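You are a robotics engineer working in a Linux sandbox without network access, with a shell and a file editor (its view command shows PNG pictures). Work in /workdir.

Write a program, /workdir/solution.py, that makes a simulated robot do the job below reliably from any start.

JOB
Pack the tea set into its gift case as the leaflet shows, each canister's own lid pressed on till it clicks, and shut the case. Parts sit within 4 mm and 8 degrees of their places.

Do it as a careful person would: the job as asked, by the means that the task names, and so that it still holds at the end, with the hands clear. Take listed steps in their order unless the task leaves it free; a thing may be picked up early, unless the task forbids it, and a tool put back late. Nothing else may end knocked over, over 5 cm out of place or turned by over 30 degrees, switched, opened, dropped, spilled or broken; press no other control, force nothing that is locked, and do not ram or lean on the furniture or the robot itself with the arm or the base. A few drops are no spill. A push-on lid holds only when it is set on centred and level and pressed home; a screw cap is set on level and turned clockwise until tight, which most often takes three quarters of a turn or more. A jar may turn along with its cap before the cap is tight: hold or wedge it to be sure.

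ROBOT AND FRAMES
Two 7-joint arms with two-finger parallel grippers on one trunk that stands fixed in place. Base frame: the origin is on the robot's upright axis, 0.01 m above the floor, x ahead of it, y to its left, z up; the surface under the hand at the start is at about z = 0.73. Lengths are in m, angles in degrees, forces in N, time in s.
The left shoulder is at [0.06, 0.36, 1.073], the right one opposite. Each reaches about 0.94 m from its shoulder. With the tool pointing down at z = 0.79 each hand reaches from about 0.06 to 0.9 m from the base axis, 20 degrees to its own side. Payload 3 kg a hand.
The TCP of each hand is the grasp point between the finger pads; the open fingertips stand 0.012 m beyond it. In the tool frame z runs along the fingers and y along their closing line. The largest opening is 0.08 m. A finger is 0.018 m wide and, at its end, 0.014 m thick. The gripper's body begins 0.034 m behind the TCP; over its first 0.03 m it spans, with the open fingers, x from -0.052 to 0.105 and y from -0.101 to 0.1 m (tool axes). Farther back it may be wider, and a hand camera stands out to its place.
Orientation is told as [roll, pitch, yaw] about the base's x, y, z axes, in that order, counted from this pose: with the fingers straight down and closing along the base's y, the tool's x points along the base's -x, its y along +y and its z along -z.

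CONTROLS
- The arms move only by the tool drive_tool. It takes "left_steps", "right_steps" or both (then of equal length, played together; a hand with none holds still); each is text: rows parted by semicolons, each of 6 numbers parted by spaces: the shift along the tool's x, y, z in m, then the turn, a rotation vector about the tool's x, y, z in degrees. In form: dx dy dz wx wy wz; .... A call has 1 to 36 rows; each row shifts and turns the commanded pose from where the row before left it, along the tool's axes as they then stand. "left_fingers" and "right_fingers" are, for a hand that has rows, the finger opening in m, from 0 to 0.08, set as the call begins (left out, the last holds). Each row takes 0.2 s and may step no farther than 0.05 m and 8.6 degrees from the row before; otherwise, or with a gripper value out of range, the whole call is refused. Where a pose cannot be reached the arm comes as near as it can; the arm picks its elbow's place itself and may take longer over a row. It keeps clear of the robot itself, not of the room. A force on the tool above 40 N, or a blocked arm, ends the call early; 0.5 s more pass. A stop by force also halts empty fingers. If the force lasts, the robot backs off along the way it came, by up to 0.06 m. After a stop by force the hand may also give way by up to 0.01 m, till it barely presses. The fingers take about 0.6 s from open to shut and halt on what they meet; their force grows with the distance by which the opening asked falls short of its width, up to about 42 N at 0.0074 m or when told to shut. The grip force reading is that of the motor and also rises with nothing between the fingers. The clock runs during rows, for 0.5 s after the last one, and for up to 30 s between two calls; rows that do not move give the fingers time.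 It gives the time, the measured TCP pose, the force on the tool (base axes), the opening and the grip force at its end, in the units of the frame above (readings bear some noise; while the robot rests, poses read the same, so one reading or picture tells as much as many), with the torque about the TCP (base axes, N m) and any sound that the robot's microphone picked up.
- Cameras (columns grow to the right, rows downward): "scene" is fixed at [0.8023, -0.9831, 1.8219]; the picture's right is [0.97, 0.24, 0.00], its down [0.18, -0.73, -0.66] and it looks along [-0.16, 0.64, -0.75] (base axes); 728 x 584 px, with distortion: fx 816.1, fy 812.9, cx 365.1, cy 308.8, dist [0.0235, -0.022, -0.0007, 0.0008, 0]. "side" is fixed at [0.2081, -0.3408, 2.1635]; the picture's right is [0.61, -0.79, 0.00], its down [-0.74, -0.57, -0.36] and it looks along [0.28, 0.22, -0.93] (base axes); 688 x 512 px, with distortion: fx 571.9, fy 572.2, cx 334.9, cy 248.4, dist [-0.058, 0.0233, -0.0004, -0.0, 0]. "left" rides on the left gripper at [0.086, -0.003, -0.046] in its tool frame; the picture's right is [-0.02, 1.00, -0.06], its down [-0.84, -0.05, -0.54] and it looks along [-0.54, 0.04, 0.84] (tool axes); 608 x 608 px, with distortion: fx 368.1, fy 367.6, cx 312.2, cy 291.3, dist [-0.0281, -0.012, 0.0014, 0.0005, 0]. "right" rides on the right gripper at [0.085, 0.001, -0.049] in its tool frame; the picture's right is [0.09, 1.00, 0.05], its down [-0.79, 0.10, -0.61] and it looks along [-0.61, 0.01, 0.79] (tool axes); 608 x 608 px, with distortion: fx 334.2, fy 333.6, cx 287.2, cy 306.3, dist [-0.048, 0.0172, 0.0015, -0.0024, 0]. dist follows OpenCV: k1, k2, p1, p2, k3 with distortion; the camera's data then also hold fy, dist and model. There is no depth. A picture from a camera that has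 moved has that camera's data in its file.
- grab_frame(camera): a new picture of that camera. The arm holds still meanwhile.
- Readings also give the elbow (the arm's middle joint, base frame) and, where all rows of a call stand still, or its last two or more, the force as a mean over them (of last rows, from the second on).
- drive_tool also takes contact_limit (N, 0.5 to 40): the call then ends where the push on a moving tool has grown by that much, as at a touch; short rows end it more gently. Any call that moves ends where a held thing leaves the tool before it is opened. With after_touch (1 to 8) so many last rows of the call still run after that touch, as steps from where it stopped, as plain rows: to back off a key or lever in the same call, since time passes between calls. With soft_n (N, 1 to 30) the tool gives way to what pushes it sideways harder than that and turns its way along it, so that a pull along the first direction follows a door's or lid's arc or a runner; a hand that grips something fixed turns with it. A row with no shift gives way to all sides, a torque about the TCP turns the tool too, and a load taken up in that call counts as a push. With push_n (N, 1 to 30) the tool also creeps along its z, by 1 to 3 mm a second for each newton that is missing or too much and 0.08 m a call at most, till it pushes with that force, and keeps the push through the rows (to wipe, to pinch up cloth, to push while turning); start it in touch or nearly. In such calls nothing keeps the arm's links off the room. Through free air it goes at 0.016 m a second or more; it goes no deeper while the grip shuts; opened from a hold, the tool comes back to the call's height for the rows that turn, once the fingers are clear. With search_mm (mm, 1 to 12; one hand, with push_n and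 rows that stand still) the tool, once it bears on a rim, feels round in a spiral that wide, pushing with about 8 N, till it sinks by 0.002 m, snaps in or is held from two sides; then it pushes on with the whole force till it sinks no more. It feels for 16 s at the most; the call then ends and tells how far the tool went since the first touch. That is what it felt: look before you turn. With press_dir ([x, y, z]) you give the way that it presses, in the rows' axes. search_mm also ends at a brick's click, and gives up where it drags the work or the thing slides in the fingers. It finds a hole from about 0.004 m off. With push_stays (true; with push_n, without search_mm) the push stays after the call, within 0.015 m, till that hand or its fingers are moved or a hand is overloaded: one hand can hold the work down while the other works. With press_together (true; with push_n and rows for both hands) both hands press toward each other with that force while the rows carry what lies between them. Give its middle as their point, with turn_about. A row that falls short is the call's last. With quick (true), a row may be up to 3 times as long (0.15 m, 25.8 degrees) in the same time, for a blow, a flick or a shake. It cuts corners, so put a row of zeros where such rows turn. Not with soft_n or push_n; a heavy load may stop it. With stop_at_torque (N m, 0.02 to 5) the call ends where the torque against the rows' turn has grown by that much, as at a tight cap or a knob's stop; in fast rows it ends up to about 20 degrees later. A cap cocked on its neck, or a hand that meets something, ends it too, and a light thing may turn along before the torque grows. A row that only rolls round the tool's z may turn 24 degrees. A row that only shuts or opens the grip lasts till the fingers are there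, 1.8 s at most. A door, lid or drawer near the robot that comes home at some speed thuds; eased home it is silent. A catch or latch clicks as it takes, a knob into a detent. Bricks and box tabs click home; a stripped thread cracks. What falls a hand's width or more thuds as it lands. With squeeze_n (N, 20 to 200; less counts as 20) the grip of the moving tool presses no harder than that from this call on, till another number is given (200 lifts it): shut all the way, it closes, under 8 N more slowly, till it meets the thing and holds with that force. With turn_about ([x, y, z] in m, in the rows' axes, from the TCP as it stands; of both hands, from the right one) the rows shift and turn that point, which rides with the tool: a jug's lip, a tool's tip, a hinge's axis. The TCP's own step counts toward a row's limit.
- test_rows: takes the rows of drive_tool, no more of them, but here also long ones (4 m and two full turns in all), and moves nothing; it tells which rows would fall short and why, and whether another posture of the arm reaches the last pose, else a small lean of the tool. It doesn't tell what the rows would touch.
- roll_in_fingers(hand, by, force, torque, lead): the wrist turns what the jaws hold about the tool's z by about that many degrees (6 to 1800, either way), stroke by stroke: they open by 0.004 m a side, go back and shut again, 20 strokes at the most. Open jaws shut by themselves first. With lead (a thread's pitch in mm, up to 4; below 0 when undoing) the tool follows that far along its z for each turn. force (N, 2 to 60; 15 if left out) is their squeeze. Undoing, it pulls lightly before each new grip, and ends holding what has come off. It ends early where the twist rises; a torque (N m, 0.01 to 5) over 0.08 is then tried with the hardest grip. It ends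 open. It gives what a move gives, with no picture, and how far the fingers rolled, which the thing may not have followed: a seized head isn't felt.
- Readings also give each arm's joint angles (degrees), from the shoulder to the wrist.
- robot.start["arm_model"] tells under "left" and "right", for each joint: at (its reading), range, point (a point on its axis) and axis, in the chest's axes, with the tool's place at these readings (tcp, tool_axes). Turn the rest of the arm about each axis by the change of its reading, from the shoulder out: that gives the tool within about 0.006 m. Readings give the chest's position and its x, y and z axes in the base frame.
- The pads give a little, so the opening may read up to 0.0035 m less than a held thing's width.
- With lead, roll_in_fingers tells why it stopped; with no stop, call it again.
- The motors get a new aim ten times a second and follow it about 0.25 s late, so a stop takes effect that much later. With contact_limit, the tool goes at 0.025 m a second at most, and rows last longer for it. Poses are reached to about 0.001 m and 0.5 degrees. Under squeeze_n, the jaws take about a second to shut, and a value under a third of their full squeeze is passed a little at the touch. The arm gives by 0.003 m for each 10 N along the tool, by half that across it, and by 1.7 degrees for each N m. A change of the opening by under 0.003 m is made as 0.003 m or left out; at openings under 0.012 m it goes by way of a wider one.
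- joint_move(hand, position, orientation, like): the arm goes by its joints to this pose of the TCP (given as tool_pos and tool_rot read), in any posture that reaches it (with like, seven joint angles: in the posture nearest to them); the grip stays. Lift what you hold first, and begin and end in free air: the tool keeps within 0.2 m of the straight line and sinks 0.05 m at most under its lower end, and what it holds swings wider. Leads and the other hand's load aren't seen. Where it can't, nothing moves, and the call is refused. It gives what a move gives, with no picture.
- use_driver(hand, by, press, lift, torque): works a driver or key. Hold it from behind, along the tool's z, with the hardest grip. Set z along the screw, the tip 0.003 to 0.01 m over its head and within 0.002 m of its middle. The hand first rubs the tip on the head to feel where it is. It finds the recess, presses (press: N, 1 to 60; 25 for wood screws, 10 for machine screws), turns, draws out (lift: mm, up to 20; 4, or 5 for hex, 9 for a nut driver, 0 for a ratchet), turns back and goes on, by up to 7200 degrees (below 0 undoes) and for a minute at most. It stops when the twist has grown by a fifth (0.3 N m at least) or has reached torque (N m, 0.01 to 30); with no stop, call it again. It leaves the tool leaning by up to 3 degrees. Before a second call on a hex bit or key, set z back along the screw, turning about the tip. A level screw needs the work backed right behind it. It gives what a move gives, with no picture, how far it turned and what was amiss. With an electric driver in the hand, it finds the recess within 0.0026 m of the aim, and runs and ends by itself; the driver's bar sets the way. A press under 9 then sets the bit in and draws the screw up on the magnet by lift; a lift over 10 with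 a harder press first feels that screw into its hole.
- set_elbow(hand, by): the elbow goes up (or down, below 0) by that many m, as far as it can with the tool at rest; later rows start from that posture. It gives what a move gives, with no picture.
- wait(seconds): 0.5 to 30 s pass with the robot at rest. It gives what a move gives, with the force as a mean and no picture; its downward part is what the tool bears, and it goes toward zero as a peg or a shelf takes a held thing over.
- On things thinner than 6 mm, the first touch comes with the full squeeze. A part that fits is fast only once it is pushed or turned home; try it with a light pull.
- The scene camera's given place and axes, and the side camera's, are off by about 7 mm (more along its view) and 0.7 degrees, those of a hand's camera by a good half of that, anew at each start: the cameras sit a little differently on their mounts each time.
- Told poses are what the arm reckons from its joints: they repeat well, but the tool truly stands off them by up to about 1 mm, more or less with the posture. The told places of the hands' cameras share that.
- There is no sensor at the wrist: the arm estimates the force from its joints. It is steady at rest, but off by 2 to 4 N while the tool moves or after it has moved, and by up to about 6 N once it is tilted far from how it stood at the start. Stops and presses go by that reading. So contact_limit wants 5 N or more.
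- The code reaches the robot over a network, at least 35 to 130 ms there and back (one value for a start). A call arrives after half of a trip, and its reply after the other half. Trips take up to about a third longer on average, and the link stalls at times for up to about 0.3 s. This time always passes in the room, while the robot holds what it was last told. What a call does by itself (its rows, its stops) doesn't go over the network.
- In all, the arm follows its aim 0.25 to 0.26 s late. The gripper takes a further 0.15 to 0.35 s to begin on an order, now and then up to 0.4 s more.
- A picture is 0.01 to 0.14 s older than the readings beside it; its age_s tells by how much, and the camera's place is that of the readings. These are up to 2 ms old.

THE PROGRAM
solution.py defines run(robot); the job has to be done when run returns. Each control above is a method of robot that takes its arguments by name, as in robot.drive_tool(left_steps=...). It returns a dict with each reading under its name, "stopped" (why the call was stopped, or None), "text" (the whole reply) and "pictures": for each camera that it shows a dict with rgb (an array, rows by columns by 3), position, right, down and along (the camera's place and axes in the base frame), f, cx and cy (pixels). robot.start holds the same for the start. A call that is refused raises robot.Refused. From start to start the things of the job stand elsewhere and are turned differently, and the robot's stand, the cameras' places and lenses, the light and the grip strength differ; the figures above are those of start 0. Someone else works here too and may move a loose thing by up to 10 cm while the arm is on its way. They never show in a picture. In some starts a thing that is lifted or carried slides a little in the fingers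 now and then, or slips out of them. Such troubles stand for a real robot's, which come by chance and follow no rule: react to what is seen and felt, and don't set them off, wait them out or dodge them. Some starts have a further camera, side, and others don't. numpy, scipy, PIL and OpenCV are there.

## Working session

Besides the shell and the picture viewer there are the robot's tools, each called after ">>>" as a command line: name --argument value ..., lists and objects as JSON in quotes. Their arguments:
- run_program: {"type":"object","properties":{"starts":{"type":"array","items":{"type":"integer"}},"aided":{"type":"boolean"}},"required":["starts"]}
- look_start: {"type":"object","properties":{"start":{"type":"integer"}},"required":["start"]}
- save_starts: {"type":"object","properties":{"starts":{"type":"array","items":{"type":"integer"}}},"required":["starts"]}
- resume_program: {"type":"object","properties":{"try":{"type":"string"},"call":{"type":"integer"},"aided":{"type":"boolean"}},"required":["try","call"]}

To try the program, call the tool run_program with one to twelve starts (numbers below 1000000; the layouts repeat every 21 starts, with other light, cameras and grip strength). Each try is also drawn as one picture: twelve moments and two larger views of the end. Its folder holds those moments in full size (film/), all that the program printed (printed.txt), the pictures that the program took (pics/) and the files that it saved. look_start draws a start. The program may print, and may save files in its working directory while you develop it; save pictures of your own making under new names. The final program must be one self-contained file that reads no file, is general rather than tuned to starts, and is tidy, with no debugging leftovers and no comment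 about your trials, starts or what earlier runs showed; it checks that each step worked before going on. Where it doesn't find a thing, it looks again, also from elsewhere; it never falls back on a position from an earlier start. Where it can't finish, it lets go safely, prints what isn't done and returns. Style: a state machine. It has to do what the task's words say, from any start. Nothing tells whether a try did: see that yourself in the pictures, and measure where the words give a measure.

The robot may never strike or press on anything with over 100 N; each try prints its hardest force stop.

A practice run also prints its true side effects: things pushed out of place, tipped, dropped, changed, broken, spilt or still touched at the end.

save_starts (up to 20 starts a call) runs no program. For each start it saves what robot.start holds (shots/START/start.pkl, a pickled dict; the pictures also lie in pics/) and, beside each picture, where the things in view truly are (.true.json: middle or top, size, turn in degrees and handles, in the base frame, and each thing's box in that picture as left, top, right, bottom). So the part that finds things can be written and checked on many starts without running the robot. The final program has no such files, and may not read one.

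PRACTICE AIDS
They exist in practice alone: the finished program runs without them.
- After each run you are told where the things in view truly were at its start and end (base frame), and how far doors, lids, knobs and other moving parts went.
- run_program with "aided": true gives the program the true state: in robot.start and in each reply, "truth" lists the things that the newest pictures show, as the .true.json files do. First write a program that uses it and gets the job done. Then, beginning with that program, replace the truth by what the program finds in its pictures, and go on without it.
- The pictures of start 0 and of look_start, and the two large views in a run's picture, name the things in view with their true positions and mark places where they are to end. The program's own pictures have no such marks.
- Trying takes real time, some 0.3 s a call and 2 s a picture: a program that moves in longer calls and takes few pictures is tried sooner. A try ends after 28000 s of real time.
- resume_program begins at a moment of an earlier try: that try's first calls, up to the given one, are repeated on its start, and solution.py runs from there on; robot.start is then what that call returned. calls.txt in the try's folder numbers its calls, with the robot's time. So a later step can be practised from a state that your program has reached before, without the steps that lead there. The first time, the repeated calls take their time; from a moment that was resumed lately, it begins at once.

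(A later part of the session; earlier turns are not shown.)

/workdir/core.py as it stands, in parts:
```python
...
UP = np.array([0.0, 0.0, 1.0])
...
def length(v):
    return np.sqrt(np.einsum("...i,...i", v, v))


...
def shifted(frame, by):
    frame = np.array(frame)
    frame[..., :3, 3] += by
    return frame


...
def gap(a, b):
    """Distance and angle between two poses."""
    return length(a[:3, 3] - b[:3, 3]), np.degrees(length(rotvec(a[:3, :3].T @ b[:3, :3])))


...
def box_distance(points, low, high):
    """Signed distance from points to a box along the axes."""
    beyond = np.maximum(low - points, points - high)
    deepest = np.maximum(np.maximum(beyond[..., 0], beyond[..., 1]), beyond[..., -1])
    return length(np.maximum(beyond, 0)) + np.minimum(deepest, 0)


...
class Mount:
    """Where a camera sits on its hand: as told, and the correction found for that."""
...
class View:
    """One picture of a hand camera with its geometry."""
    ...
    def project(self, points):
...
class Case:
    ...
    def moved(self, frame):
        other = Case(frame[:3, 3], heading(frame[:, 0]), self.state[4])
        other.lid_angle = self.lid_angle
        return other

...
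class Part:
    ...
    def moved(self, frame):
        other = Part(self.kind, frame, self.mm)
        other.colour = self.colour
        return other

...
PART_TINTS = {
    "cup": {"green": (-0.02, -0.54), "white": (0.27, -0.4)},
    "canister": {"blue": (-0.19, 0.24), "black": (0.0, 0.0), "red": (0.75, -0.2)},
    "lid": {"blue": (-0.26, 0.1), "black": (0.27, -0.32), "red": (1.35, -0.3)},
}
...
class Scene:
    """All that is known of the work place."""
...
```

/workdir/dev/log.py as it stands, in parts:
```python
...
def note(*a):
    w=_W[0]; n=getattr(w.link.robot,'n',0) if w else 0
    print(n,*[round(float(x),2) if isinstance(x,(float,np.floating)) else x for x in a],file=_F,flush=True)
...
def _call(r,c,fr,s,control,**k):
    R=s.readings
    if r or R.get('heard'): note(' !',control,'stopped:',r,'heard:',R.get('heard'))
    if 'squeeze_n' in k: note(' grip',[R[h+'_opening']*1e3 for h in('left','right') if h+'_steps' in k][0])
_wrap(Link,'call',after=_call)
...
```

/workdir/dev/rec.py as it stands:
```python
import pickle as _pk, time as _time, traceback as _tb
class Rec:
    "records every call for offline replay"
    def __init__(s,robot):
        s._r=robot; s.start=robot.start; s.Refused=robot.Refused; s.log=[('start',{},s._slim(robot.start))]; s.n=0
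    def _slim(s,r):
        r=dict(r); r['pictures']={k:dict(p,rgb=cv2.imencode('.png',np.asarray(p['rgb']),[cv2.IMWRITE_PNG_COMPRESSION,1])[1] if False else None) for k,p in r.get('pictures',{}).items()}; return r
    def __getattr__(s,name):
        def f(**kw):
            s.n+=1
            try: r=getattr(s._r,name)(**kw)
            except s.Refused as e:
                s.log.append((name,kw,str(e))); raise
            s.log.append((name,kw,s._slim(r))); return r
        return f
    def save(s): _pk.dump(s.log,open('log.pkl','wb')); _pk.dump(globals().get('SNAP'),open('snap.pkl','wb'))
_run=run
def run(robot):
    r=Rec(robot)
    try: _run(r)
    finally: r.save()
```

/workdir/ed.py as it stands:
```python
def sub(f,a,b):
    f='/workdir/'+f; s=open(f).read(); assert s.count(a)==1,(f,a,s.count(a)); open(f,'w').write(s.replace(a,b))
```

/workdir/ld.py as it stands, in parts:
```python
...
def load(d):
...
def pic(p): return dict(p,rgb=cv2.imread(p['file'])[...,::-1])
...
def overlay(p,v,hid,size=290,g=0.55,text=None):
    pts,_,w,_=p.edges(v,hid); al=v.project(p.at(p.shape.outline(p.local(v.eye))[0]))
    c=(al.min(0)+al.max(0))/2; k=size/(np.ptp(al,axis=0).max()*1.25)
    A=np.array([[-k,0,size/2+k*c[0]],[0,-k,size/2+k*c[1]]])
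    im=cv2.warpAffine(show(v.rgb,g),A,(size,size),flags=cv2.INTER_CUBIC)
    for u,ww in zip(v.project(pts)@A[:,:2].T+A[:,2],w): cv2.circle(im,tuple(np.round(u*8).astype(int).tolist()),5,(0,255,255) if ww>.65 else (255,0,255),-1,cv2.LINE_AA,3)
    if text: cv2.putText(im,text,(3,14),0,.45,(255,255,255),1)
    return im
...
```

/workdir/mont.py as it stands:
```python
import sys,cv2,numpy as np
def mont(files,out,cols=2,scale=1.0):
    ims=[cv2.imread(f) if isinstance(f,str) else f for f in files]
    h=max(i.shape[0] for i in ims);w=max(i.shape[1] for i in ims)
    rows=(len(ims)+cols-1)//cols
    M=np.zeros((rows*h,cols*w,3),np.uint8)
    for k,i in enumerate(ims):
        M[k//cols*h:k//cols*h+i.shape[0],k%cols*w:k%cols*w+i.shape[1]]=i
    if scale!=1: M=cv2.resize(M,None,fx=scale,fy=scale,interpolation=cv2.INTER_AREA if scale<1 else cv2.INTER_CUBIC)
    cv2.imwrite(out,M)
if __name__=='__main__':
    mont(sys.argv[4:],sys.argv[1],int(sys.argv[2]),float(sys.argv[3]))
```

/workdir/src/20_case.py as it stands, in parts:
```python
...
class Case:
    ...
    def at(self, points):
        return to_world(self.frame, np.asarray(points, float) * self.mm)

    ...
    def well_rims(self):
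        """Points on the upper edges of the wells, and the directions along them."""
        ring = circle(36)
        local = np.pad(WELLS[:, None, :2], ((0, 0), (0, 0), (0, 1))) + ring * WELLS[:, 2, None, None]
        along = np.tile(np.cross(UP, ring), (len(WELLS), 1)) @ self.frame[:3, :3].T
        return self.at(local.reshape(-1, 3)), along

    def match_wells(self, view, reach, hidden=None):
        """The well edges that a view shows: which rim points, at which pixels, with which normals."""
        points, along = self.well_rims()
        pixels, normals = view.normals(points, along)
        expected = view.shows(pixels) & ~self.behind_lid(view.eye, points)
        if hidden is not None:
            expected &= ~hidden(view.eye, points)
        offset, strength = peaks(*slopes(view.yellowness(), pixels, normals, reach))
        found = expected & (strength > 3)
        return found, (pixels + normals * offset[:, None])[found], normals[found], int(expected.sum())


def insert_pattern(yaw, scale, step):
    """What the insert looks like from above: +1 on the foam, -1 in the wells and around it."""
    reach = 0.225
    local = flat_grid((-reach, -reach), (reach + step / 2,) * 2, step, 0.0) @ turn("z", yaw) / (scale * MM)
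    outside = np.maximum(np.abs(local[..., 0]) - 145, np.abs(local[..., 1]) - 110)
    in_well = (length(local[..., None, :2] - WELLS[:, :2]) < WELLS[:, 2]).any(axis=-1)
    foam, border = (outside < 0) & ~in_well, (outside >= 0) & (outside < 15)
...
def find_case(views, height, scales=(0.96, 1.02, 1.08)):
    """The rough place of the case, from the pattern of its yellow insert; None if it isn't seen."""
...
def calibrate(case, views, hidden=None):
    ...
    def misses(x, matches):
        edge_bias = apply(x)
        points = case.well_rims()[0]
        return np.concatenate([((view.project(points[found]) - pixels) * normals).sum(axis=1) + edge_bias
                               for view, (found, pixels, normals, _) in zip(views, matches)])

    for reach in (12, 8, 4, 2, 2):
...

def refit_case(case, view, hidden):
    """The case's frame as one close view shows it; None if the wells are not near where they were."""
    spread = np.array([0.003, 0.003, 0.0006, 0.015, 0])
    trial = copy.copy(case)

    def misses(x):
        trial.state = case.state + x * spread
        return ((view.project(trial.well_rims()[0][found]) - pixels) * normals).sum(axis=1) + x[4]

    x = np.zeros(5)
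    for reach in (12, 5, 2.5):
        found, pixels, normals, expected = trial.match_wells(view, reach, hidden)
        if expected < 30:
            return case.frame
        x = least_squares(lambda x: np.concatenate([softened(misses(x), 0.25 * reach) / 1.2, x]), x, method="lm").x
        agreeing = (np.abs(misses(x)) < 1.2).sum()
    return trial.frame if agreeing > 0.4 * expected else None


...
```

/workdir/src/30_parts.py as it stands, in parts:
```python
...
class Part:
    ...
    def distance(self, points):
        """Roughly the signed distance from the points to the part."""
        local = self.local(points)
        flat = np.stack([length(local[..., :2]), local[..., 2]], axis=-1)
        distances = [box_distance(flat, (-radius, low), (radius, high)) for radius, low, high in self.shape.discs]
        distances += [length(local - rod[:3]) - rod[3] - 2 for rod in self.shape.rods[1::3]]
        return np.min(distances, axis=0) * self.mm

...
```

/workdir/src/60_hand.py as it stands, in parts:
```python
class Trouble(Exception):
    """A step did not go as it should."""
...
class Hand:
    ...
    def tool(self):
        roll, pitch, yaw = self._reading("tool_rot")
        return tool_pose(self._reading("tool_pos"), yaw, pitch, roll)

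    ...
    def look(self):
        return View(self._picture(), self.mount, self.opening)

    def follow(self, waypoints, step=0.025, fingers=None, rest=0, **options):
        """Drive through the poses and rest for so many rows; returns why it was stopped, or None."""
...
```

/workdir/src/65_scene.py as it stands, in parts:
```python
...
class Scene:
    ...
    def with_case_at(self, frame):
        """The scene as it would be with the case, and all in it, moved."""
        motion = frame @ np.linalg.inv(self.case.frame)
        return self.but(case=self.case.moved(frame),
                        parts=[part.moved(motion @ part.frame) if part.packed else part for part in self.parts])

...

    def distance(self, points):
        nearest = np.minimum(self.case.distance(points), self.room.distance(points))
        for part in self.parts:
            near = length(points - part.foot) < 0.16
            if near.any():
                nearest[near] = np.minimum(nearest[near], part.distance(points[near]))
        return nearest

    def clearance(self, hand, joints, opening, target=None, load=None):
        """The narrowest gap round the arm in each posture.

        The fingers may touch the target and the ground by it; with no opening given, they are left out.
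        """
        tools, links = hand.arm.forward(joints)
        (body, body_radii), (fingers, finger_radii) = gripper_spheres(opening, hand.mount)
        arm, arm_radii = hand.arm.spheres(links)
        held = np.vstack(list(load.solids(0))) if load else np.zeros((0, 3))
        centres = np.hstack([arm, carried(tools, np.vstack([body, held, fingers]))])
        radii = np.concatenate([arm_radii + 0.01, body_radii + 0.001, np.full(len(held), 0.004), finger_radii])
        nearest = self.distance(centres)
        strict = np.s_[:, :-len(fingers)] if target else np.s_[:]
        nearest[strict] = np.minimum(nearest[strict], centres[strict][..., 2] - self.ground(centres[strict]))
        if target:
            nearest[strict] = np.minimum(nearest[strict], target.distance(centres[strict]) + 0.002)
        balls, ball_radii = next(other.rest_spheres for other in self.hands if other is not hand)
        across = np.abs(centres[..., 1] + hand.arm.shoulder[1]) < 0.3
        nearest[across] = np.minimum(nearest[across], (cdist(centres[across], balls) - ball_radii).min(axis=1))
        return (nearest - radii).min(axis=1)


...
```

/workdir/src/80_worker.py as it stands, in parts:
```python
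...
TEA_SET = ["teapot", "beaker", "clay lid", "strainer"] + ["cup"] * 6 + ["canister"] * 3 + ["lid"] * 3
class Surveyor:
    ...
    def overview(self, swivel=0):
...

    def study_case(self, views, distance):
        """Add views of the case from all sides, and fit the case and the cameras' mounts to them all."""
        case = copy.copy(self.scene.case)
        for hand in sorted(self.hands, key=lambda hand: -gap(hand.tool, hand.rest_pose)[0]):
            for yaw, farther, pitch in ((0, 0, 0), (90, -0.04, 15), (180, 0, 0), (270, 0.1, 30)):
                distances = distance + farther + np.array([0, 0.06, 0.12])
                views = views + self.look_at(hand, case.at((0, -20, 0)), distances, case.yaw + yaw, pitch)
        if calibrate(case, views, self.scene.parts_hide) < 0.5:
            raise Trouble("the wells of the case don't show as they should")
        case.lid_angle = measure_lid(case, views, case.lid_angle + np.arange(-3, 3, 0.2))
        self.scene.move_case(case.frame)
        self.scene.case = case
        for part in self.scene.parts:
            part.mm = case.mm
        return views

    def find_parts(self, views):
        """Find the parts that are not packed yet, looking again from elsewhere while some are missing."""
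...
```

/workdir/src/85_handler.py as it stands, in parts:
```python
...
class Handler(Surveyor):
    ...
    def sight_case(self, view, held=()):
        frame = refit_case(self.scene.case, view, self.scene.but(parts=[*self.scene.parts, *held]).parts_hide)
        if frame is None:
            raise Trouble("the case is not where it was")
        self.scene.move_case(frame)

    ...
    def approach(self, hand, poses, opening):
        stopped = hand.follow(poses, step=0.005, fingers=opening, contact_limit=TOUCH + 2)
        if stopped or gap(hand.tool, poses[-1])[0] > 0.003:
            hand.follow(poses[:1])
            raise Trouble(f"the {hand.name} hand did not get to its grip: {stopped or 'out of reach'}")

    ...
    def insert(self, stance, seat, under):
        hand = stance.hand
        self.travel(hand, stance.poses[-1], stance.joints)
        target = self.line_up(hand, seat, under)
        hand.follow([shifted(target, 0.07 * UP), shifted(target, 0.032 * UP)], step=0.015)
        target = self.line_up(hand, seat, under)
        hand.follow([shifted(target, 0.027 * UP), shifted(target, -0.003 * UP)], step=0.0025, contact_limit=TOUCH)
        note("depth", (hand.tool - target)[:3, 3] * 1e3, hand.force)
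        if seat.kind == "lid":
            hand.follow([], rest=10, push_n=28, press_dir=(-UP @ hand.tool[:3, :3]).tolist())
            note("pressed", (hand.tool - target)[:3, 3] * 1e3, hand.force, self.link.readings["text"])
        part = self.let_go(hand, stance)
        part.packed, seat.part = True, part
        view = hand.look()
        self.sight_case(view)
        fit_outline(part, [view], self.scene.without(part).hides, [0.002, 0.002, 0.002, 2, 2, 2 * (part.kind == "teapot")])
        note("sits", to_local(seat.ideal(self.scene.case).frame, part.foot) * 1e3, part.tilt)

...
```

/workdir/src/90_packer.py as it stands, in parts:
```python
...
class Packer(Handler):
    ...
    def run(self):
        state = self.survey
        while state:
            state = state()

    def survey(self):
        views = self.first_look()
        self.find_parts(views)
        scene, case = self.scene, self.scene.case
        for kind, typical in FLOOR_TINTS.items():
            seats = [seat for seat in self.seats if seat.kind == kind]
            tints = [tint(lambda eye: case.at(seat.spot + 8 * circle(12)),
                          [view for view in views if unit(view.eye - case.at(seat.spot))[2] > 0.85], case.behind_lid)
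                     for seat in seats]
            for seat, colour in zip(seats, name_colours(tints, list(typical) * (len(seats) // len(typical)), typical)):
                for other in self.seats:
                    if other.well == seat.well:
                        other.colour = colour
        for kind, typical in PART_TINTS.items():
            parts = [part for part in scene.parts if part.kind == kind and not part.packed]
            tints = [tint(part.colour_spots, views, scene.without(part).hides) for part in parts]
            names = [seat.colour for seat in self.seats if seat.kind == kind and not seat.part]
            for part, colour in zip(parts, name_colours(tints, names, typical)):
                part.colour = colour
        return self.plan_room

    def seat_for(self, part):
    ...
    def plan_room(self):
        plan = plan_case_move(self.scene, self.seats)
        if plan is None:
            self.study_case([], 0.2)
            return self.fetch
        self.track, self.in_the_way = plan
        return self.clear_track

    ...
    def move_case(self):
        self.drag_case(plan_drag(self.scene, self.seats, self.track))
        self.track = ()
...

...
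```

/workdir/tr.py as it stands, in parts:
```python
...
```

```bash
cd /workdir && cut -c1-150 runs/015_start1/out.txt | grep -v '==\|calib\| case ' ; cut -c1-150 runs/015_start2/out.txt | grep -v '==\| case '
cat > calls.py <<'E'
import sys
from ld import *
log=load(sys.argv[1]); key=sys.argv[4] if len(sys.argv)>4 else '@'
for n in range(int(sys.argv[2]),min(len(log),int(sys.argv[3])+1)):
    name,kw,r=log[n]
    if not isinstance(r,dict): print(n,name,r); continue
    h=kw.get('hand') or kw.get('camera') or ('left' if 'left_steps' in kw else 'right')
    T=[(t['centre'],t['yaw'],t['tilt']) for t in r.get('truth',[]) if key in t['name']]
    o={k:v for k,v in kw.items() if k in('contact_limit','push_n','search_mm','squeeze_n',h+'_fingers','soft_n')}
    print(n,name[:5],h[0],*[r[h+k] for k in('_tool_pos','_tool_rot','_ft_force','_opening') if h+k in r],'t',r.get('time'),*[f'{k[:7]}={v:.3g}' for k,v in o.items()],'STOP' if r.get('stopped') else '',r.get('heard') or '',*T)
E
python3 calls.py 015_start2 165 170 teapot; python3 calls.py 015_start1 130 136 'black tea'
```

```text
78 PICK beaker [ 685.2 -154.2  735.2] right lean 0 cost 1.6
80  fit sight beaker 0.79 [0.2 0.3 0.4] [0. 0. 0.]
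82  grip 56.2
83  fit sight_load beaker 0.6 [ 1.2 -0.4 -0.8] [-0.1  0.1 -0. ]
85  fit sight_load beaker 0.55 [ 0.9 -0.3 -0.6] [-0.1  0.   0. ]
85 INSERT right lean -0 cost 0.9
87  fit sight_load beaker 0.6 [ 1.7 -0.3 -1. ] [-0.2  0.2  0. ]
89  fit sight_load beaker 0.55 [ 1.2 -0.3 -0.8] [-0.1  0.2 -0. ]
90 depth [0.1 0.6 0.1] [-1.9  0.2  5.7]
93  fit insert beaker 0.77 [-0.  -0.5  0.9] [-0.  -0.1 -0. ]
93 sits [0.1 0.2 0.9] 0.06
93 PICK teapot [638.  551.1 734.9] left lean 12 cost 3.4
98  fit sight teapot 0.68 [-0.3  0.2  0.2] [ 0.   0.  -0.6]
100  grip 69.5
101  fit sight_load teapot 0.62 [ 1.7 -0.2 -0.9] [ 0.1  0.6 -1.3]
103  fit sight_load teapot 0.68 [ 1.7 -0.3 -0.9] [ 0.2  0.5 -1.3]
103 INSERT left lean 12 cost 1.6
107  fit sight_load teapot 0.65 [ 1.7 -0.3 -0.9] [ 0.1  0.5 -1.4]
109  fit sight_load teapot 0.59 [ 1.8 -0.3 -1. ] [ 0.2  0.5 -1.7]
110  ! drive_tool stopped: stopped in row 14 (left hand): the force on the tool changed by as much as was asked; the commanded pose now lies on the ro
110 depth [0.3 0.3 0.1] [-0.4 -0.7  0.9]
113  fit insert teapot 0.73 [ 0.6 -0.9  2.2] [ 0.7 -1.2  0. ]
113 sits [1.5 0.2 2.3] 1.27
113 PICK strainer [474.1 513.2 734.9] left lean 24 cost 3.0
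117  fit sight strainer 0.9 [ 0.1 -0.2  0. ] [0. 0. 0.]
119  grip 57.8
120  fit sight_load strainer 0.87 [ 0.5 -0.3 -0.2] [0.  0.3 0. ]
122  fit sight_load strainer 0.89 [ 0.5 -0.3 -0.2] [0.  0.4 0. ]
122 INSERT left lean 24 cost 1.7
126  fit sight_load strainer 0.87 [ 0.4 -0.3 -0.1] [0.  0.3 0. ]
126  fit line_up beaker 0.75 [-0.1  0.7  0. ] [0. 0. 0.]
128  fit sight_load strainer 0.86 [ 0.5 -0.3 -0.2] [-0.   0.4  0. ]
128  fit line_up beaker 0.74 [-0.  0. -0.] [0. 0. 0.]
129  ! drive_tool stopped: stopped in row 14 (left hand): the force on the tool changed by as much as was asked; the commanded pose now lies on the ro
129 depth [ 0.6  0.2 -0. ] [ 1.8 -1.2  1.2]
132  fit insert strainer 0.91 [ 0.  -0.2  0.2] [-0.1 -0.2 -0. ]
132 sits [0.4 1.  0.2] 0.24
132 PICK black canister [571.8 513.1 735. ] left lean 24 cost 1.4
136  fit sight black canister 0.28 [0.2 0.1 0. ] [0. 0. 0.]
136 TROUBLE the black canister is not where it was
31  calib 12 0.97 [ 720.3   80.8  761.8   76.5 1077.4] [  5.3   0.8  -6.2 -28.3  -2.6] [array([-1.6, -0.1,  1.8, -6.1,  0.5, -0.4]), array([-1.6,  1.8
48  calib 20 0.99 [ 720.1   80.8  762.5   76.4 1077.5] [-0.3  0.   0.6 -0.1  0.1] [array([-1.7, -0.5,  1. , -7.1,  0.6, -0.2]), array([-1.8,  1.5, -9.
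48 PICK beaker [441.2 123.9 732.3] left lean 0 cost 0.6
50  fit sight beaker 0.8 [-0.1  0.6  0.4] [0. 0. 0.]
52  grip 56.4
53  fit sight_load beaker 0.6 [ 0.9  0.2 -0. ] [0. 0. 0.]
55  fit sight_load beaker 0.62 [ 2.1  0.2 -0.5] [0.1 0.4 0. ]
55 SETDOWN [435.1 435.1 779.7] left lean -0 cost 2.8
58  fit sight_load beaker 0.59 [ 2.5  0.2 -0.9] [0.  0.1 0. ]
60  ! drive_tool stopped: stopped in row 7 (left hand): the force on the tool changed by as much as was asked; the commanded pose now lies on the row'
63  fit sight beaker 0.83 [-0.3 -0.1  0.3] [0. 0. 0.]
63 PICK black lid [395.9 -17.5 732.3] right lean 0 cost 0.6
66  fit sight black lid 0.85 [ 0.2  0.1 -0.1] [0. 0. 0.]
68  grip 45.5
69  fit sight_load black lid 0.72 [-0.1  0.1 -1.1] [-0. -0.  0.]
71  fit sight_load black lid 0.63 [-0.2  0.1 -0.9] [ 0.  -0.4  0. ]
71 SETDOWN [ 389.8 -315.1  747.3] right lean -0 cost 2.9
73  fit sight_load black lid 0.69 [-0.4  0.  -0.6] [-0.  -1.1  0. ]
75  ! drive_tool stopped: stopped in row 7 (right hand): the force on the tool changed by as much as was asked; the commanded pose now lies on the row
78  fit sight black lid 0.77 [-0.2 -0.3 -0. ] [0. 0. 0.]
78 PICK red lid [490.6 -39.3 732.1] right lean 0 cost 0.7
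80  fit sight red lid 0.75 [ 0.2 -0.2  0. ] [0. 0. 0.]
82  grip 46.2
83  fit sight_load red lid 0.67 [-0.4  0.1 -1.3] [-0.   0.2 -0. ]
85  fit sight_load red lid 0.68 [-0.5  0.1 -1. ] [-0.  -0.5  0. ]
85 SETDOWN [ 645.2 -315.2  747.8] right lean 0 cost 2.2
87  fit sight_load red lid 0.68 [-0.4  0.1 -1.2] [-0. -0.  0.]
92  fit sight red lid 0.8 [ 0.5 -0.4 -0. ] [0. 0. 0.]
92 PICK white cup [ 567.1 -106.3  732.4] right lean 0 cost 0.7
94  fit sight white cup 0.81 [-0.4  0.4  0. ] [0. 0. 0.]
96  grip 49.7
97  fit sight_load white cup 0.66 [-0.2 -0.  -1.4] [ 0.  -0.2 -0. ]
99  fit sight_load white cup 0.67 [-0.3  0.2 -1.3] [-0.  -0.1  0. ]
99 SETDOWN [ 569.8 -405.1  772.7] right lean 0 cost 1.9
101  fit sight_load white cup 0.61 [-0.5 -0.  -1.2] [-0.1 -0.3 -0. ]
106  fit sight white cup 0.76 [ 0.8 -0.  -0.1] [0. 0. 0.]
106 PICK teapot [433.7 289.7 732.2] left lean 0 cost 0.8
109  fit sight teapot 0.71 [-0.3 -0.2  0.5] [0.  0.  0.8]
111  grip 72.5
112  fit sight_load teapot 0.53 [ 1.6  0.1 -0.2] [0.  0.5 2.3]
114  fit sight_load teapot 0.54 [ 1.2  0.1 -0.1] [0.  0.3 2.6]
114 SETDOWN [405.3 585.  765.5] left lean -0 cost 3.4
117  fit sight_load teapot 0.5 [ 1.3 -0.  -0.5] [ 0.1 -0.7  2.5]
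119  ! drive_tool stopped: stopped in row 7 (left hand): the force on the tool changed by as much as was asked; the commanded pose now lies on the row
122  fit sight teapot 0.71 [-0.1  0.1  0.4] [ 0.   0.  -0.2]
127  grip 29.0
147  calib 8 0.98 [ 440.3  -37.3  761.8   67.6 1075.8] [-0.  -0.1  2.  -1.3 -1.7] [array([-1.4, -1.3,  1.8, -7.9, -1. ,  0.8]), array([-1.7,  0.9, -8.
147 PICK beaker [435.7 434.9 732.6] left lean 12 cost 1.9
150  fit sight beaker 0.79 [-0.4 -0.1  0.4] [0. 0. 0.]
152  grip 56.4
153  fit sight_load beaker 0.73 [ 2.1  0.3 -0.1] [ 0.   0.6 -0. ]
155  fit sight_load beaker 0.71 [1.7 0.2 0.1] [0.1 0.4 0. ]
155 INSERT left lean 12 cost 1.0
159  fit sight_load beaker 0.7 [ 2.   0.3 -0. ] [ 0.   0.5 -0. ]
161  fit sight_load beaker 0.72 [ 2.   0.3 -0. ] [0.  0.5 0. ]
162  ! drive_tool stopped: stopped in row 14 (left hand): the force on the tool changed by as much as was asked; the commanded pose now lies on the ro
162 depth [ 0.  -0.7  0.3] [ 0.6 -1.4  0.1]
165  fit insert beaker 0.83 [-0.   0.9  0.8] [ 0.3  0.2 -0. ]
165 sits [0.  0.3 1. ] 0.19
165 PICK teapot [405.9 585.1 732.7] left lean 12 cost 2.2
168  fit sight teapot 0.71 [ 0.  -0.3  0.3] [ 0.   0.  -0.4]
169  ! drive_tool stopped: stopped in row 14 (left hand): the force on the tool changed by as much as was asked; the commanded pose now lies on the ro
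170 TROUBLE the left hand did not get to its grip: stopped in row 14 (left hand): the force on the tool changed by as much as was asked; the commanded
165 grab_ l t None   ([0.406, 0.585, 0.758], 149.0, 0)
166 joint l [0.54, -0.0171, 1.1569] [-0.4, 11.6, -66.4] [1.3, -1.0, 2.0] 0.0633 t 312.7   ([0.406, 0.585, 0.758], 149.0, 0)
167 joint l [0.413, 0.5973, 0.8462] [-0.1, 11.9, 59.9] [1.8, -0.8, -0.7] 0.0633 t 315.7   ([0.406, 0.585, 0.758], 149.0, 0)
168 grab_ l t None   ([0.406, 0.585, 0.758], 149.0, 0)
169 drive l [0.4075, 0.5868, 0.7925] [0.2, 11.9, 59.9] [0.9, 0.6, 1.9] 0.08 t 319.7 contact=9 left_fi=0.08 STOP  ([0.408, 0.584, 0.759], 150.0, 3)
170 drive l [0.4127, 0.5964, 0.8456] [0.0, 11.9, 59.8] [0.4, -2.1, 0.6] 0.08 t 321.0   ([0.409, 0.584, 0.758], 150.0, 0)
130 drive l [0.5569, 0.2259, 0.8172] [-0.1, 23.9, -26.0] [1.6, -1.6, 0.9] 0.0648 t 241.2 left_fi=0.0648   ([0.572, 0.513, 0.765], 2.0, 0)
131 drive l [0.562, 0.2237, 0.9008] [-0.2, 23.9, -26.0] [1.6, -1.4, -1.5] 0.0648 t 242.8   ([0.572, 0.513, 0.765], 2.0, 0)
132 grab_ l t None   ([0.572, 0.513, 0.765], 2.0, 0)
133 joint l [0.5823, 0.1461, 1.011] [-0.1, 23.8, -26.0] [2.1, -1.7, -1.0] 0.0648 t 244.8   ([0.572, 0.513, 0.765], 2.0, 0)
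134 joint l [0.593, 0.5307, 1.134] [-0.1, 23.8, 39.7] [2.0, -2.2, 0.4] 0.0648 t 247.6   ([0.572, 0.513, 0.765], 2.0, 0)
135 joint l [0.593, 0.531, 0.8542] [-0.2, 23.9, 40.2] [0.7, -1.3, 0.2] 0.0648 t 249.1   ([0.597, 0.51, 0.765], 1.0, 0)
136 grab_ l t None   ([0.611, 0.508, 0.765], 0.0, 0)
```

```bash
cd /workdir
cat > snap.py <<'E'
from ld import *
import functools
@functools.lru_cache(4)
def data(d): return load(d),pickle.load(open(f'/workdir/runs/{d}/snap.pkl','rb'))
def snap(d,n):
    log,S=data(d); s=S[n]; m=Mount.__new__(Mount); m.told,m.correction,m.table_colour=s['told'],s['corr'],s['tc']
    v=View(pic(log[n][2]['pictures'][s['hand']]),m,s['opening']); v.truth=log[n][2].get('truth'); v.opening=s['opening']
    case=Case([0,0,0],0); case.state=s['case']; case.lid_angle=s['lid']
    def P(t):
        p=Part(t[0],t[2],case.mm); p.colour=t[1]; p.packed=t[3]; return p
    ld=s['load'] and P(s['load'])
    return v,Scene([],case,None,[P(t) for t in s['parts']]),ld and ld.moved(v.tool@ld.frame)
def sheet(ims,w,name='p'):
    ims=list(ims)
    while len(ims)%w: ims.append(ims[0]*0)
    for f in glob.glob('/workdir/view/*'): os.remove(f)
    cv2.imwrite(f'/workdir/view/{name}.png',np.vstack([np.hstack(ims[i:i+w]) for i in range(0,len(ims),w)]))
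E
cat > t1.py <<'E'
from snap import *
ims=[]
for d,n in [('015_start1',83),('015_start2',53),('015_start2',153),('015_start1',101),('015_start2',112),('015_start1',120),('015_start2',69),('015_start2',83),('015_start2',97)]:
    v,s,p=snap(d,n); ims.append(overlay(p,v,nothing_hides,420,text=f'{d[4:]} {n}'))
sheet(ims,3)
E
python3 t1.py
```

```text
(no output)
```

View /workdir/view/p.png

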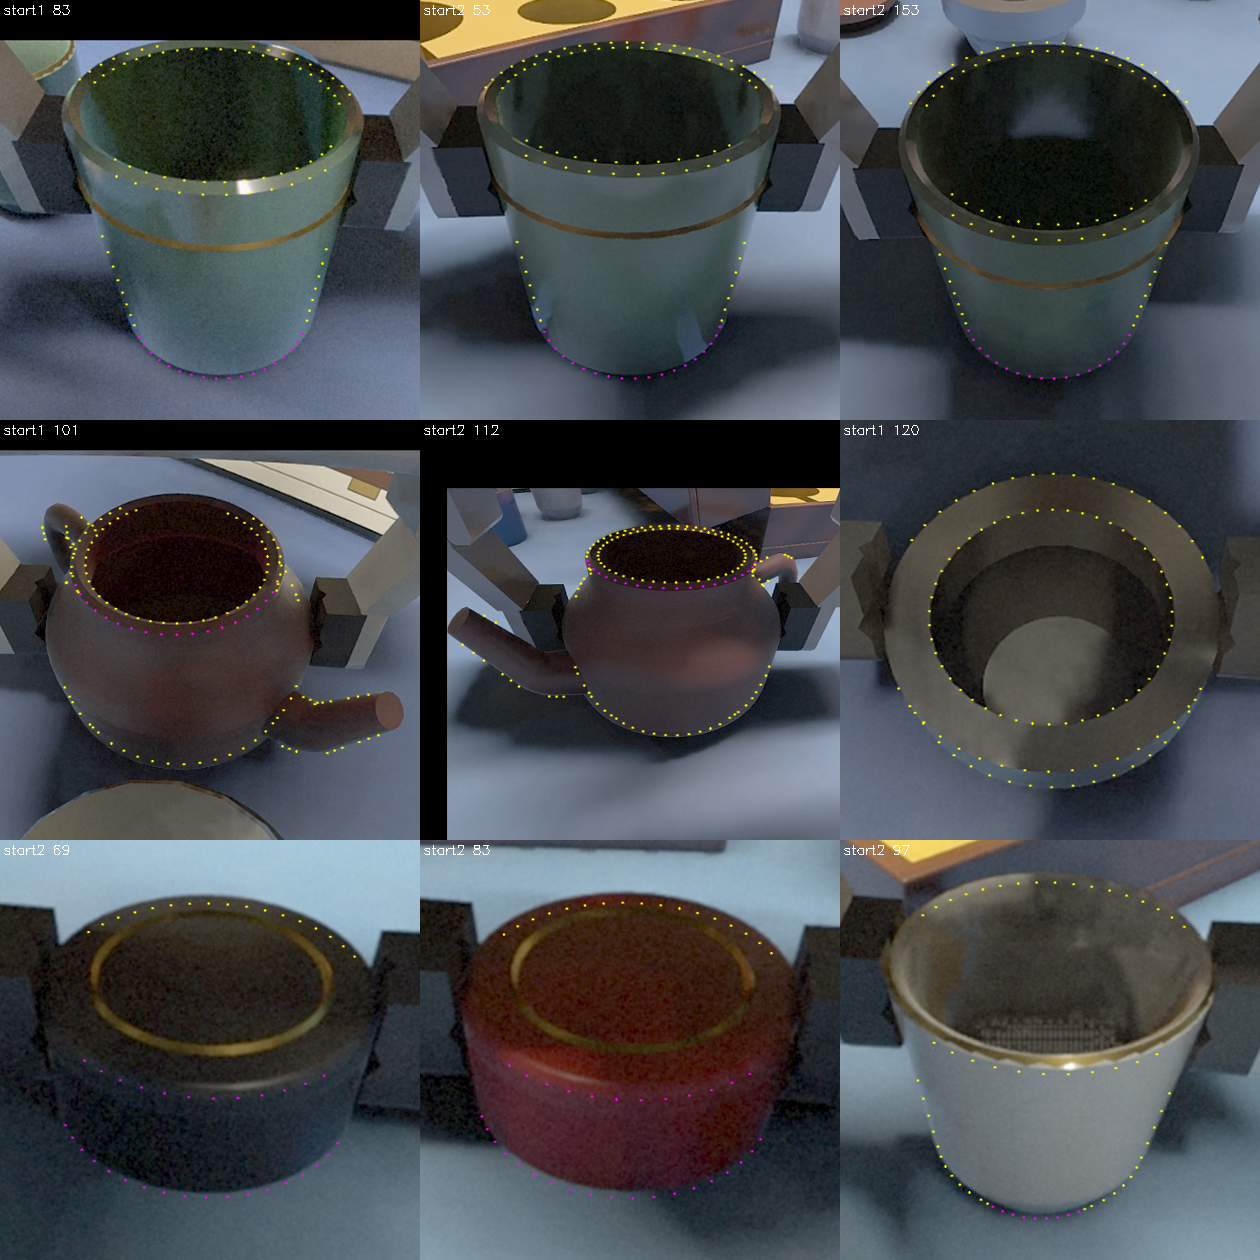

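```bash
cd /workdir && python3 - <<'E'
from ed import sub
sub('src/30_parts.py','''    def distance(self, points):
        """Roughly the signed distance from the points to the part."""''','''    def distance(self, points, body=True):
        """Roughly the signed distance from the points to the part, or only to the rods on its body."""''')
sub('src/30_parts.py','''        distances = [box_distance(flat, (-radius, low), (radius, high)) for radius, low, high in self.shape.discs]
''','''        distances = [box_distance(flat, (-radius, low), (radius, high)) + (0 if body else np.inf)
                     for radius, low, high in self.shape.discs]
''')
sub('src/65_scene.py','''target.distance(centres[strict]) + 0.002)
''','''target.distance(centres[strict]) + 0.002)
            nearest = np.minimum(nearest, target.distance(centres, body=False))
''')
sub('src/80_worker.py','''    def study_case(self''','''    def second_look(self):
        """Look over the table anew and find the case again; returns the views taken."""
        scene, views = self.scene, []
        for swivel in (0, -30, 30):
            views += self.overview(swivel)
            for found in (scene.case, find_case(views, scene.case.state[2], scene.case.state[4:])):
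                trial = found and scene.with_case_at(found.frame)
                frame = trial and refit_case(trial.case, views, trial.parts_hide)
                if frame is not None:
                    scene.move_case(frame)
                    return views
        raise Trouble("the case is nowhere to be seen")

    def study_case(self''')
sub('src/20_case.py','''def refit_case(case, view, hidden):
    """The case's frame as one close view shows it;''','''def refit_case(case, views, hidden):
    """The case's frame as the views show it;''')
sub('src/20_case.py','''        return ((view.project(trial.well_rims()[0][found]) - pixels) * normals).sum(axis=1) + x[4]
''','''        return trial.well_misses(views, matches) + x[4]
''')
sub('src/20_case.py','''        found, pixels, normals, expected = trial.match_wells(view, reach, hidden)
''','''        matches = [trial.match_wells(view, reach, hidden) for view in views]
        expected = sum(match[3] for match in matches)
''')
sub('src/20_case.py','''        points = case.well_rims()[0]
        return np.concatenate([((view.project(points[found]) - pixels) * normals).sum(axis=1) + edge_bias
                               for view, (found, pixels, normals, _) in zip(views, matches)])
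''','''        return case.well_misses(views, matches) + edge_bias
''')
sub('src/20_case.py','''int(expected.sum())

''','''int(expected.sum())

    def well_misses(self, views, matches):
        """By how many pixels the wells' edges miss their matches."""
        points = self.well_rims()[0]
        return np.concatenate([((view.project(points[found]) - pixels) * normals).sum(axis=1)
                               for view, (found, pixels, normals, _) in zip(views, matches)])

''')
sub('src/85_handler.py','refit_case(self.scene.case, view,','refit_case(self.scene.case, [view],')
sub('src/85_handler.py','''        if stopped or gap(hand.tool, poses[-1])[0] > 0.003:''','''        if gap(hand.tool, poses[-1])[0] > 0.003:''')
sub('src/85_handler.py','''        if seat.kind == "lid":
            hand.follow([], rest=10, push_n=28, press_dir=(-UP @ hand.tool[:3, :3]).tolist())
            note("pressed", (hand.tool - target)[:3, 3] * 1e3, hand.force, self.link.readings["text"])
''','''        down = (-UP @ hand.tool[:3, :3]).tolist()
        if (hand.tool - target)[2, 3] > 0.006:
            hand.follow([], rest=3, push_n=10, search_mm=4, press_dir=down)
            note("searched", (hand.tool - target)[:3, 3] * 1e3, hand.force, self.link.readings["text"].split("tilt:")[1])
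        if seat.kind == "lid":
            hand.follow([], rest=10, push_n=28, press_dir=down)
            note("pressed", (hand.tool - target)[:3, 3] * 1e3, hand.force, self.link.readings["text"].split("tilt:")[1])
''')
sub('src/90_packer.py','''        state = self.survey
        while state:
            state = state()
''','''        state, troubles = self.survey, 0
        while state:
            try:
                state = state()
            except Trouble as trouble:
                troubles += 1
                state = self.recover if troubles < 5 else None
''')
sub('src/90_packer.py','''        self.find_parts(views)
        scene, case = self.scene, self.scene.case
''','''        case = self.scene.case
''')
sub('src/90_packer.py','''        for kind, typical in PART_TINTS.items():
''','''        self.take_stock(views)
        return self.plan_room

    def recover(self):
        for hand in self.hands:
            if hand.load and hand.opening > 0.005:
                return self.set_aside
            hand.load = None
            if hand.tool[2, 3] < self.scene.case.table + 0.1:
                hand.follow([shifted(hand.aim, 0.06 * UP)])
        self.take_stock(self.second_look())
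        if len(self.scene.parts) < len(TEA_SET):
            return None
        return self.plan_room

    def take_stock(self, views):
        scene = self.scene
        self.find_parts(views)
        self.track, self.in_the_way, self.wanted = (), [], []
        for kind, typical in PART_TINTS.items():
''')
sub('src/90_packer.py','''                part.colour = colour
        return self.plan_room
''','''                part.colour = colour
''')
sub('src/90_packer.py','''            self.study_case([], 0.2)
            return self.fetch
        self.track,''','''            if not any(seat.part for seat in self.seats):
                self.study_case([], 0.2)
            return self.fetch
        self.track,''')
sub('dev/log.py','''    if r or R.get('heard'): note(' !',control,'stopped:',r,'heard:',R.get('heard'))
''','''    if (r and 'as much as was asked' not in r) or R.get('heard'): note(' !',control,'stopped:',r,'heard:',R.get('heard'))
    for h in _W[0].hands if _W[0] else []:
        if h.load and R.get('truth'):
            p=h.load.moved(h.tool@h.load.frame); m=p.at(UP*p.shape.height/2)
            T=[t for t in R['truth'] if {'canister':'tea canister','lid':'canister lid'}.get(p.kind,p.kind) in t['name'] and (p.colour or '') in t['name']]
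            if T:
                t=min(T,key=lambda t:length(t['centre']-m)); d=(t['centre']-m)@h.tool[:3,:3]*1e3
                if length(d)>2.3 or abs(t['tilt']-p.tilt)>2.5: note(' ~SLID',control,p,d,'tilt',t['tilt'],'vs',p.tilt)
''')
sub('dev/rec.py',"    finally: r.save()","    except Exception: note('CRASH',_tb.format_exc()[-600:])\n    finally: r.save()")
E
python3 build.py log rec
```

```text
(no output)
```

>>> run_program --starts '[1,2,3,4]' --aided true

```text
start 1: the program ran to its end; ended at 729 s after 447 calls; force stops 0; side effects: none; picture: runs/016_start1/film.png
truly, at the start (base frame, m): wooden gift case middle [0.499, 0.17, 0.751], turned -16.0 degrees; small clay teapot middle [0.638, 0.552, 0.759], turned -102.0 degrees; small clay lid middle [0.512, 0.439, 0.747], turned -139.0 degrees; green serving beaker middle [0.685, -0.154, 0.763], turned 90.0 degrees; tea strainer middle [0.474, 0.513, 0.749], turned 47.0 degrees; white tasting cup middle [0.72, 0.198, 0.756], turned -59.0 degrees; white tasting cup middle [0.808, 0.272, 0.756], turned 44.0 degrees; white tasting cup middle [0.6, -0.036, 0.756], turned -88.0 degrees; green tasting cup middle [0.801, 0.1, 0.756], turned -151.0 degrees; green tasting cup middle [0.699, -0.066, 0.756], turned 157.0 degrees; green tasting cup middle [0.346, 0.514, 0.756], turned 149.0 degrees; red tea canister middle [0.601, -0.2, 0.765], turned 46.0 degrees; black tea canister middle [0.572, 0.513, 0.765], turned 2.0 degrees; blue tea canister middle [0.567, 0.663, 0.765], turned 165.0 degrees; red canister lid middle [0.394, -0.091, 0.743], turned -23.0 degrees; black canister lid middle [0.84, 0.039, 0.743], turned -125.0 degrees
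truly, at the end (base frame, m): wooden gift case middle [0.499, 0.169, 0.751], turned -16.0 degrees; small clay teapot middle [0.439, 0.256, 0.77], turned -16.0 degrees; small clay lid middle [0.44, 0.256, 0.801], turned 55.0 degrees; green serving beaker middle [0.557, 0.225, 0.773], turned 114.0 degrees; tea strainer middle [0.557, 0.224, 0.797], turned -91.0 degrees; white tasting cup middle [0.457, 0.168, 0.766], turned -64.0 degrees; white tasting cup middle [0.528, 0.148, 0.766], turned -70.0 degrees; white tasting cup middle [0.387, 0.188, 0.766], turned -144.0 degrees; green tasting cup middle [0.439, 0.102, 0.766], turned 151.0 degrees; green tasting cup middle [0.368, 0.121, 0.766], turned 170.0 degrees; green tasting cup middle [0.51, 0.082, 0.766], turned 73.0 degrees; red tea canister middle [0.632, 0.211, 0.775], turned 121.0 degrees; black tea canister middle [0.612, 0.138, 0.775], turned -93.0 degrees; blue tea canister middle [0.591, 0.066, 0.775], turned 80.0 degrees; red canister lid middle [0.632, 0.211, 0.804], turned -48.0 degrees; black canister lid middle [0.612, 0.138, 0.804], turned 90.0 degrees

start 2: the program ran to its end; ended at 884 s after 512 calls; force stops 0; side effects: set tin lid0 is still touched; picture: runs/016_start2/film.png
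truly, at the start (base frame, m): wooden gift case middle [0.719, 0.081, 0.749], turned 4.0 degrees; small clay teapot middle [0.434, 0.29, 0.758], turned 107.0 degrees; small clay lid middle [0.592, 0.556, 0.745], turned 71.0 degrees; green serving beaker middle [0.441, 0.125, 0.761], turned -4.0 degrees; tea strainer middle [0.57, 0.469, 0.747], turned -157.0 degrees; white tasting cup middle [0.567, -0.105, 0.754], turned 11.0 degrees; white tasting cup middle [0.72, 0.333, 0.754], turned -129.0 degrees; white tasting cup middle [0.756, 0.481, 0.754], turned -133.0 degrees; green tasting cup middle [0.617, -0.209, 0.754], turned 75.0 degrees; green tasting cup middle [0.728, 0.4, 0.754], turned 18.0 degrees; green tasting cup middle [0.829, 0.303, 0.754], turned -67.0 degrees; red tea canister middle [0.505, -0.306, 0.763], turned 123.0 degrees; black tea canister middle [0.855, -0.094, 0.763], turned 14.0 degrees; blue tea canister middle [0.657, 0.387, 0.763], turned 62.0 degrees; red canister lid middle [0.49, -0.039, 0.741], turned -121.0 degrees; black canister lid middle [0.395, -0.017, 0.741], turned 53.0 degrees
truly, at the end (base frame, m): wooden gift case middle [0.439, -0.037, 0.749], turned 4.0 degrees; small clay teapot middle [0.349, 0.026, 0.768], turned 5.0 degrees; small clay lid middle [0.35, 0.027, 0.8], turned -5.0 degrees; green serving beaker middle [0.475, 0.036, 0.772], turned -40.0 degrees; tea strainer middle [0.475, 0.037, 0.796], turned 147.0 degrees; white tasting cup middle [0.323, -0.059, 0.765], turned -15.0 degrees; white tasting cup middle [0.474, -0.048, 0.765], turned 95.0 degrees; white tasting cup middle [0.398, -0.053, 0.765], turned -159.0 degrees; green tasting cup middle [0.404, -0.124, 0.765], turned 79.0 degrees; green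 tasting cup middle [0.329, -0.129, 0.765], turned -8.0 degrees; green tasting cup middle [0.479, -0.118, 0.765], turned -133.0 degrees; red tea canister middle [0.553, 0.049, 0.774], turned 158.0 degrees; black tea canister middle [0.557, -0.03, 0.774], turned -152.0 degrees; blue tea canister middle [0.562, -0.107, 0.774], turned 26.0 degrees; red canister lid middle [0.553, 0.049, 0.803], turned -118.0 degrees; black canister lid middle [0.389, -0.315, 0.741], turned 23.0 degrees

start 3: the program ran to its end; ended at 652 s after 394 calls; force stops 0; side effects: set tin0 is still touched; set tin lid0 is still touched; picture: runs/016_start3/film.png
truly, at the start (base frame, m): wooden gift case middle [0.609, 0.138, 0.762], turned -73.0 degrees; small clay teapot middle [0.573, 0.443, 0.769], turned -116.0 degrees; small clay lid middle [0.578, -0.294, 0.758], turned 114.0 degrees; green serving beaker middle [0.412, -0.076, 0.773], turned -99.0 degrees; tea strainer middle [0.702, -0.173, 0.759], turned -67.0 degrees; white tasting cup middle [0.773, 0.423, 0.766], turned 76.0 degrees; white tasting cup middle [0.717, 0.36, 0.766], turned 94.0 degrees; white tasting cup middle [0.536, 0.565, 0.766], turned -56.0 degrees; green tasting cup middle [0.367, 0.018, 0.766], turned 117.0 degrees; green tasting cup middle [0.735, 0.491, 0.766], turned -37.0 degrees; green tasting cup middle [0.365, 0.112, 0.766], turned 98.0 degrees; red tea canister middle [0.845, 0.081, 0.775], turned 153.0 degrees; black tea canister middle [0.63, 0.603, 0.775], turned -1.0 degrees; blue tea canister middle [0.453, -0.218, 0.775], turned 140.0 degrees; red canister lid middle [0.343, 0.496, 0.754], turned 42.0 degrees; black canister lid middle [0.552, -0.183, 0.754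], turned 80.0 degrees
truly, at the end (base frame, m): wooden gift case middle [0.543, 0.27, 0.762], turned -74.0 degrees; small clay teapot middle [0.586, 0.366, 0.78], turned -74.0 degrees; small clay lid middle [0.586, 0.366, 0.81], turned 169.0 degrees; green serving beaker middle [0.62, 0.251, 0.783], turned -53.0 degrees; tea strainer middle [0.62, 0.252, 0.806], turned -41.0 degrees; white tasting cup middle [0.54, 0.235, 0.776], turned -119.0 degrees; white tasting cup middle [0.502, 0.374, 0.776], turned 140.0 degrees; white tasting cup middle [0.521, 0.304, 0.776], turned -160.0 degrees; green tasting cup middle [0.436, 0.356, 0.776], turned 142.0 degrees; green tasting cup middle [0.456, 0.286, 0.776], turned -31.0 degrees; green tasting cup middle [0.475, 0.217, 0.776], turned 124.0 degrees; red tea canister middle [0.646, 0.18, 0.785], turned 178.0 degrees; black tea canister middle [0.574, 0.16, 0.785], turned -136.0 degrees; blue tea canister middle [0.502, 0.141, 0.785], turned 166.0 degrees; red canister lid middle [0.646, 0.18, 0.813], turned -2.0 degrees; black canister lid middle [0.552, -0.183, 0.754], turned 80.0 degrees

start 4: the program ran to its end; ended at 184 s after 94 calls; force stops 0; side effects: none; picture: runs/016_start4/film.png
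truly, at the start (base frame, m): wooden gift case middle [0.48, -0.058, 0.758], turned 82.0 degrees; small clay teapot middle [0.381, 0.379, 0.766], turned -95.0 degrees; small clay lid middle [0.655, -0.472, 0.754], turned -94.0 degrees; green serving beaker middle [0.562, 0.212, 0.77], turned -110.0 degrees; tea strainer middle [0.752, 0.174, 0.755], turned -25.0 degrees; white tasting cup middle [0.669, 0.265, 0.763], turned 178.0 degrees; white tasting cup middle [0.662, 0.192, 0.763], turned 163.0 degrees; white tasting cup middle [0.466, -0.375, 0.763], turned 94.0 degrees; green tasting cup middle [0.665, 0.366, 0.763], turned -49.0 degrees; green tasting cup middle [0.718, 0.059, 0.763], turned -154.0 degrees; green tasting cup middle [0.714, -0.297, 0.763], turned -83.0 degrees; red tea canister middle [0.748, -0.161, 0.772], turned 117.0 degrees; black tea canister middle [0.323, 0.216, 0.772], turned -112.0 degrees; blue tea canister middle [0.579, -0.337, 0.772], turned 63.0 degrees; red canister lid middle [0.857, -0.282, 0.75], turned 0.0 degrees; black canister lid middle [0.542, 0.32, 0.75], turned -177.0 degrees
truly, at the end (base frame, m): wooden gift case middle [0.48, -0.058, 0.758], turned 82.0 degrees; small clay teapot middle [0.381, 0.379, 0.766], turned -95.0 degrees; small clay lid middle [0.655, -0.472, 0.754], turned -94.0 degrees; green serving beaker middle [0.562, 0.212, 0.77], turned -110.0 degrees; tea strainer middle [0.752, 0.174, 0.755], turned -25.0 degrees; white tasting cup middle [0.669, 0.265, 0.763], turned 178.0 degrees; white tasting cup middle [0.662, 0.192, 0.763], turned 163.0 degrees; white tasting cup middle [0.466, -0.375, 0.763], turned 94.0 degrees; green tasting cup middle [0.665, 0.366, 0.763], turned -49.0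 degrees; green tasting cup middle [0.718, 0.059, 0.763], turned -154.0 degrees; green tasting cup middle [0.714, -0.297, 0.763], turned -83.0 degrees; red tea canister middle [0.748, -0.161, 0.772], turned 117.0 degrees; black tea canister middle [0.323, 0.216, 0.772], turned -112.0 degrees; blue tea canister middle [0.579, -0.337, 0.772], turned 63.0 degrees; red canister lid middle [0.938, -0.228, 0.75], turned 8.0 degrees; black canister lid middle [0.542, 0.32, 0.75], turned -177.0 degrees
```

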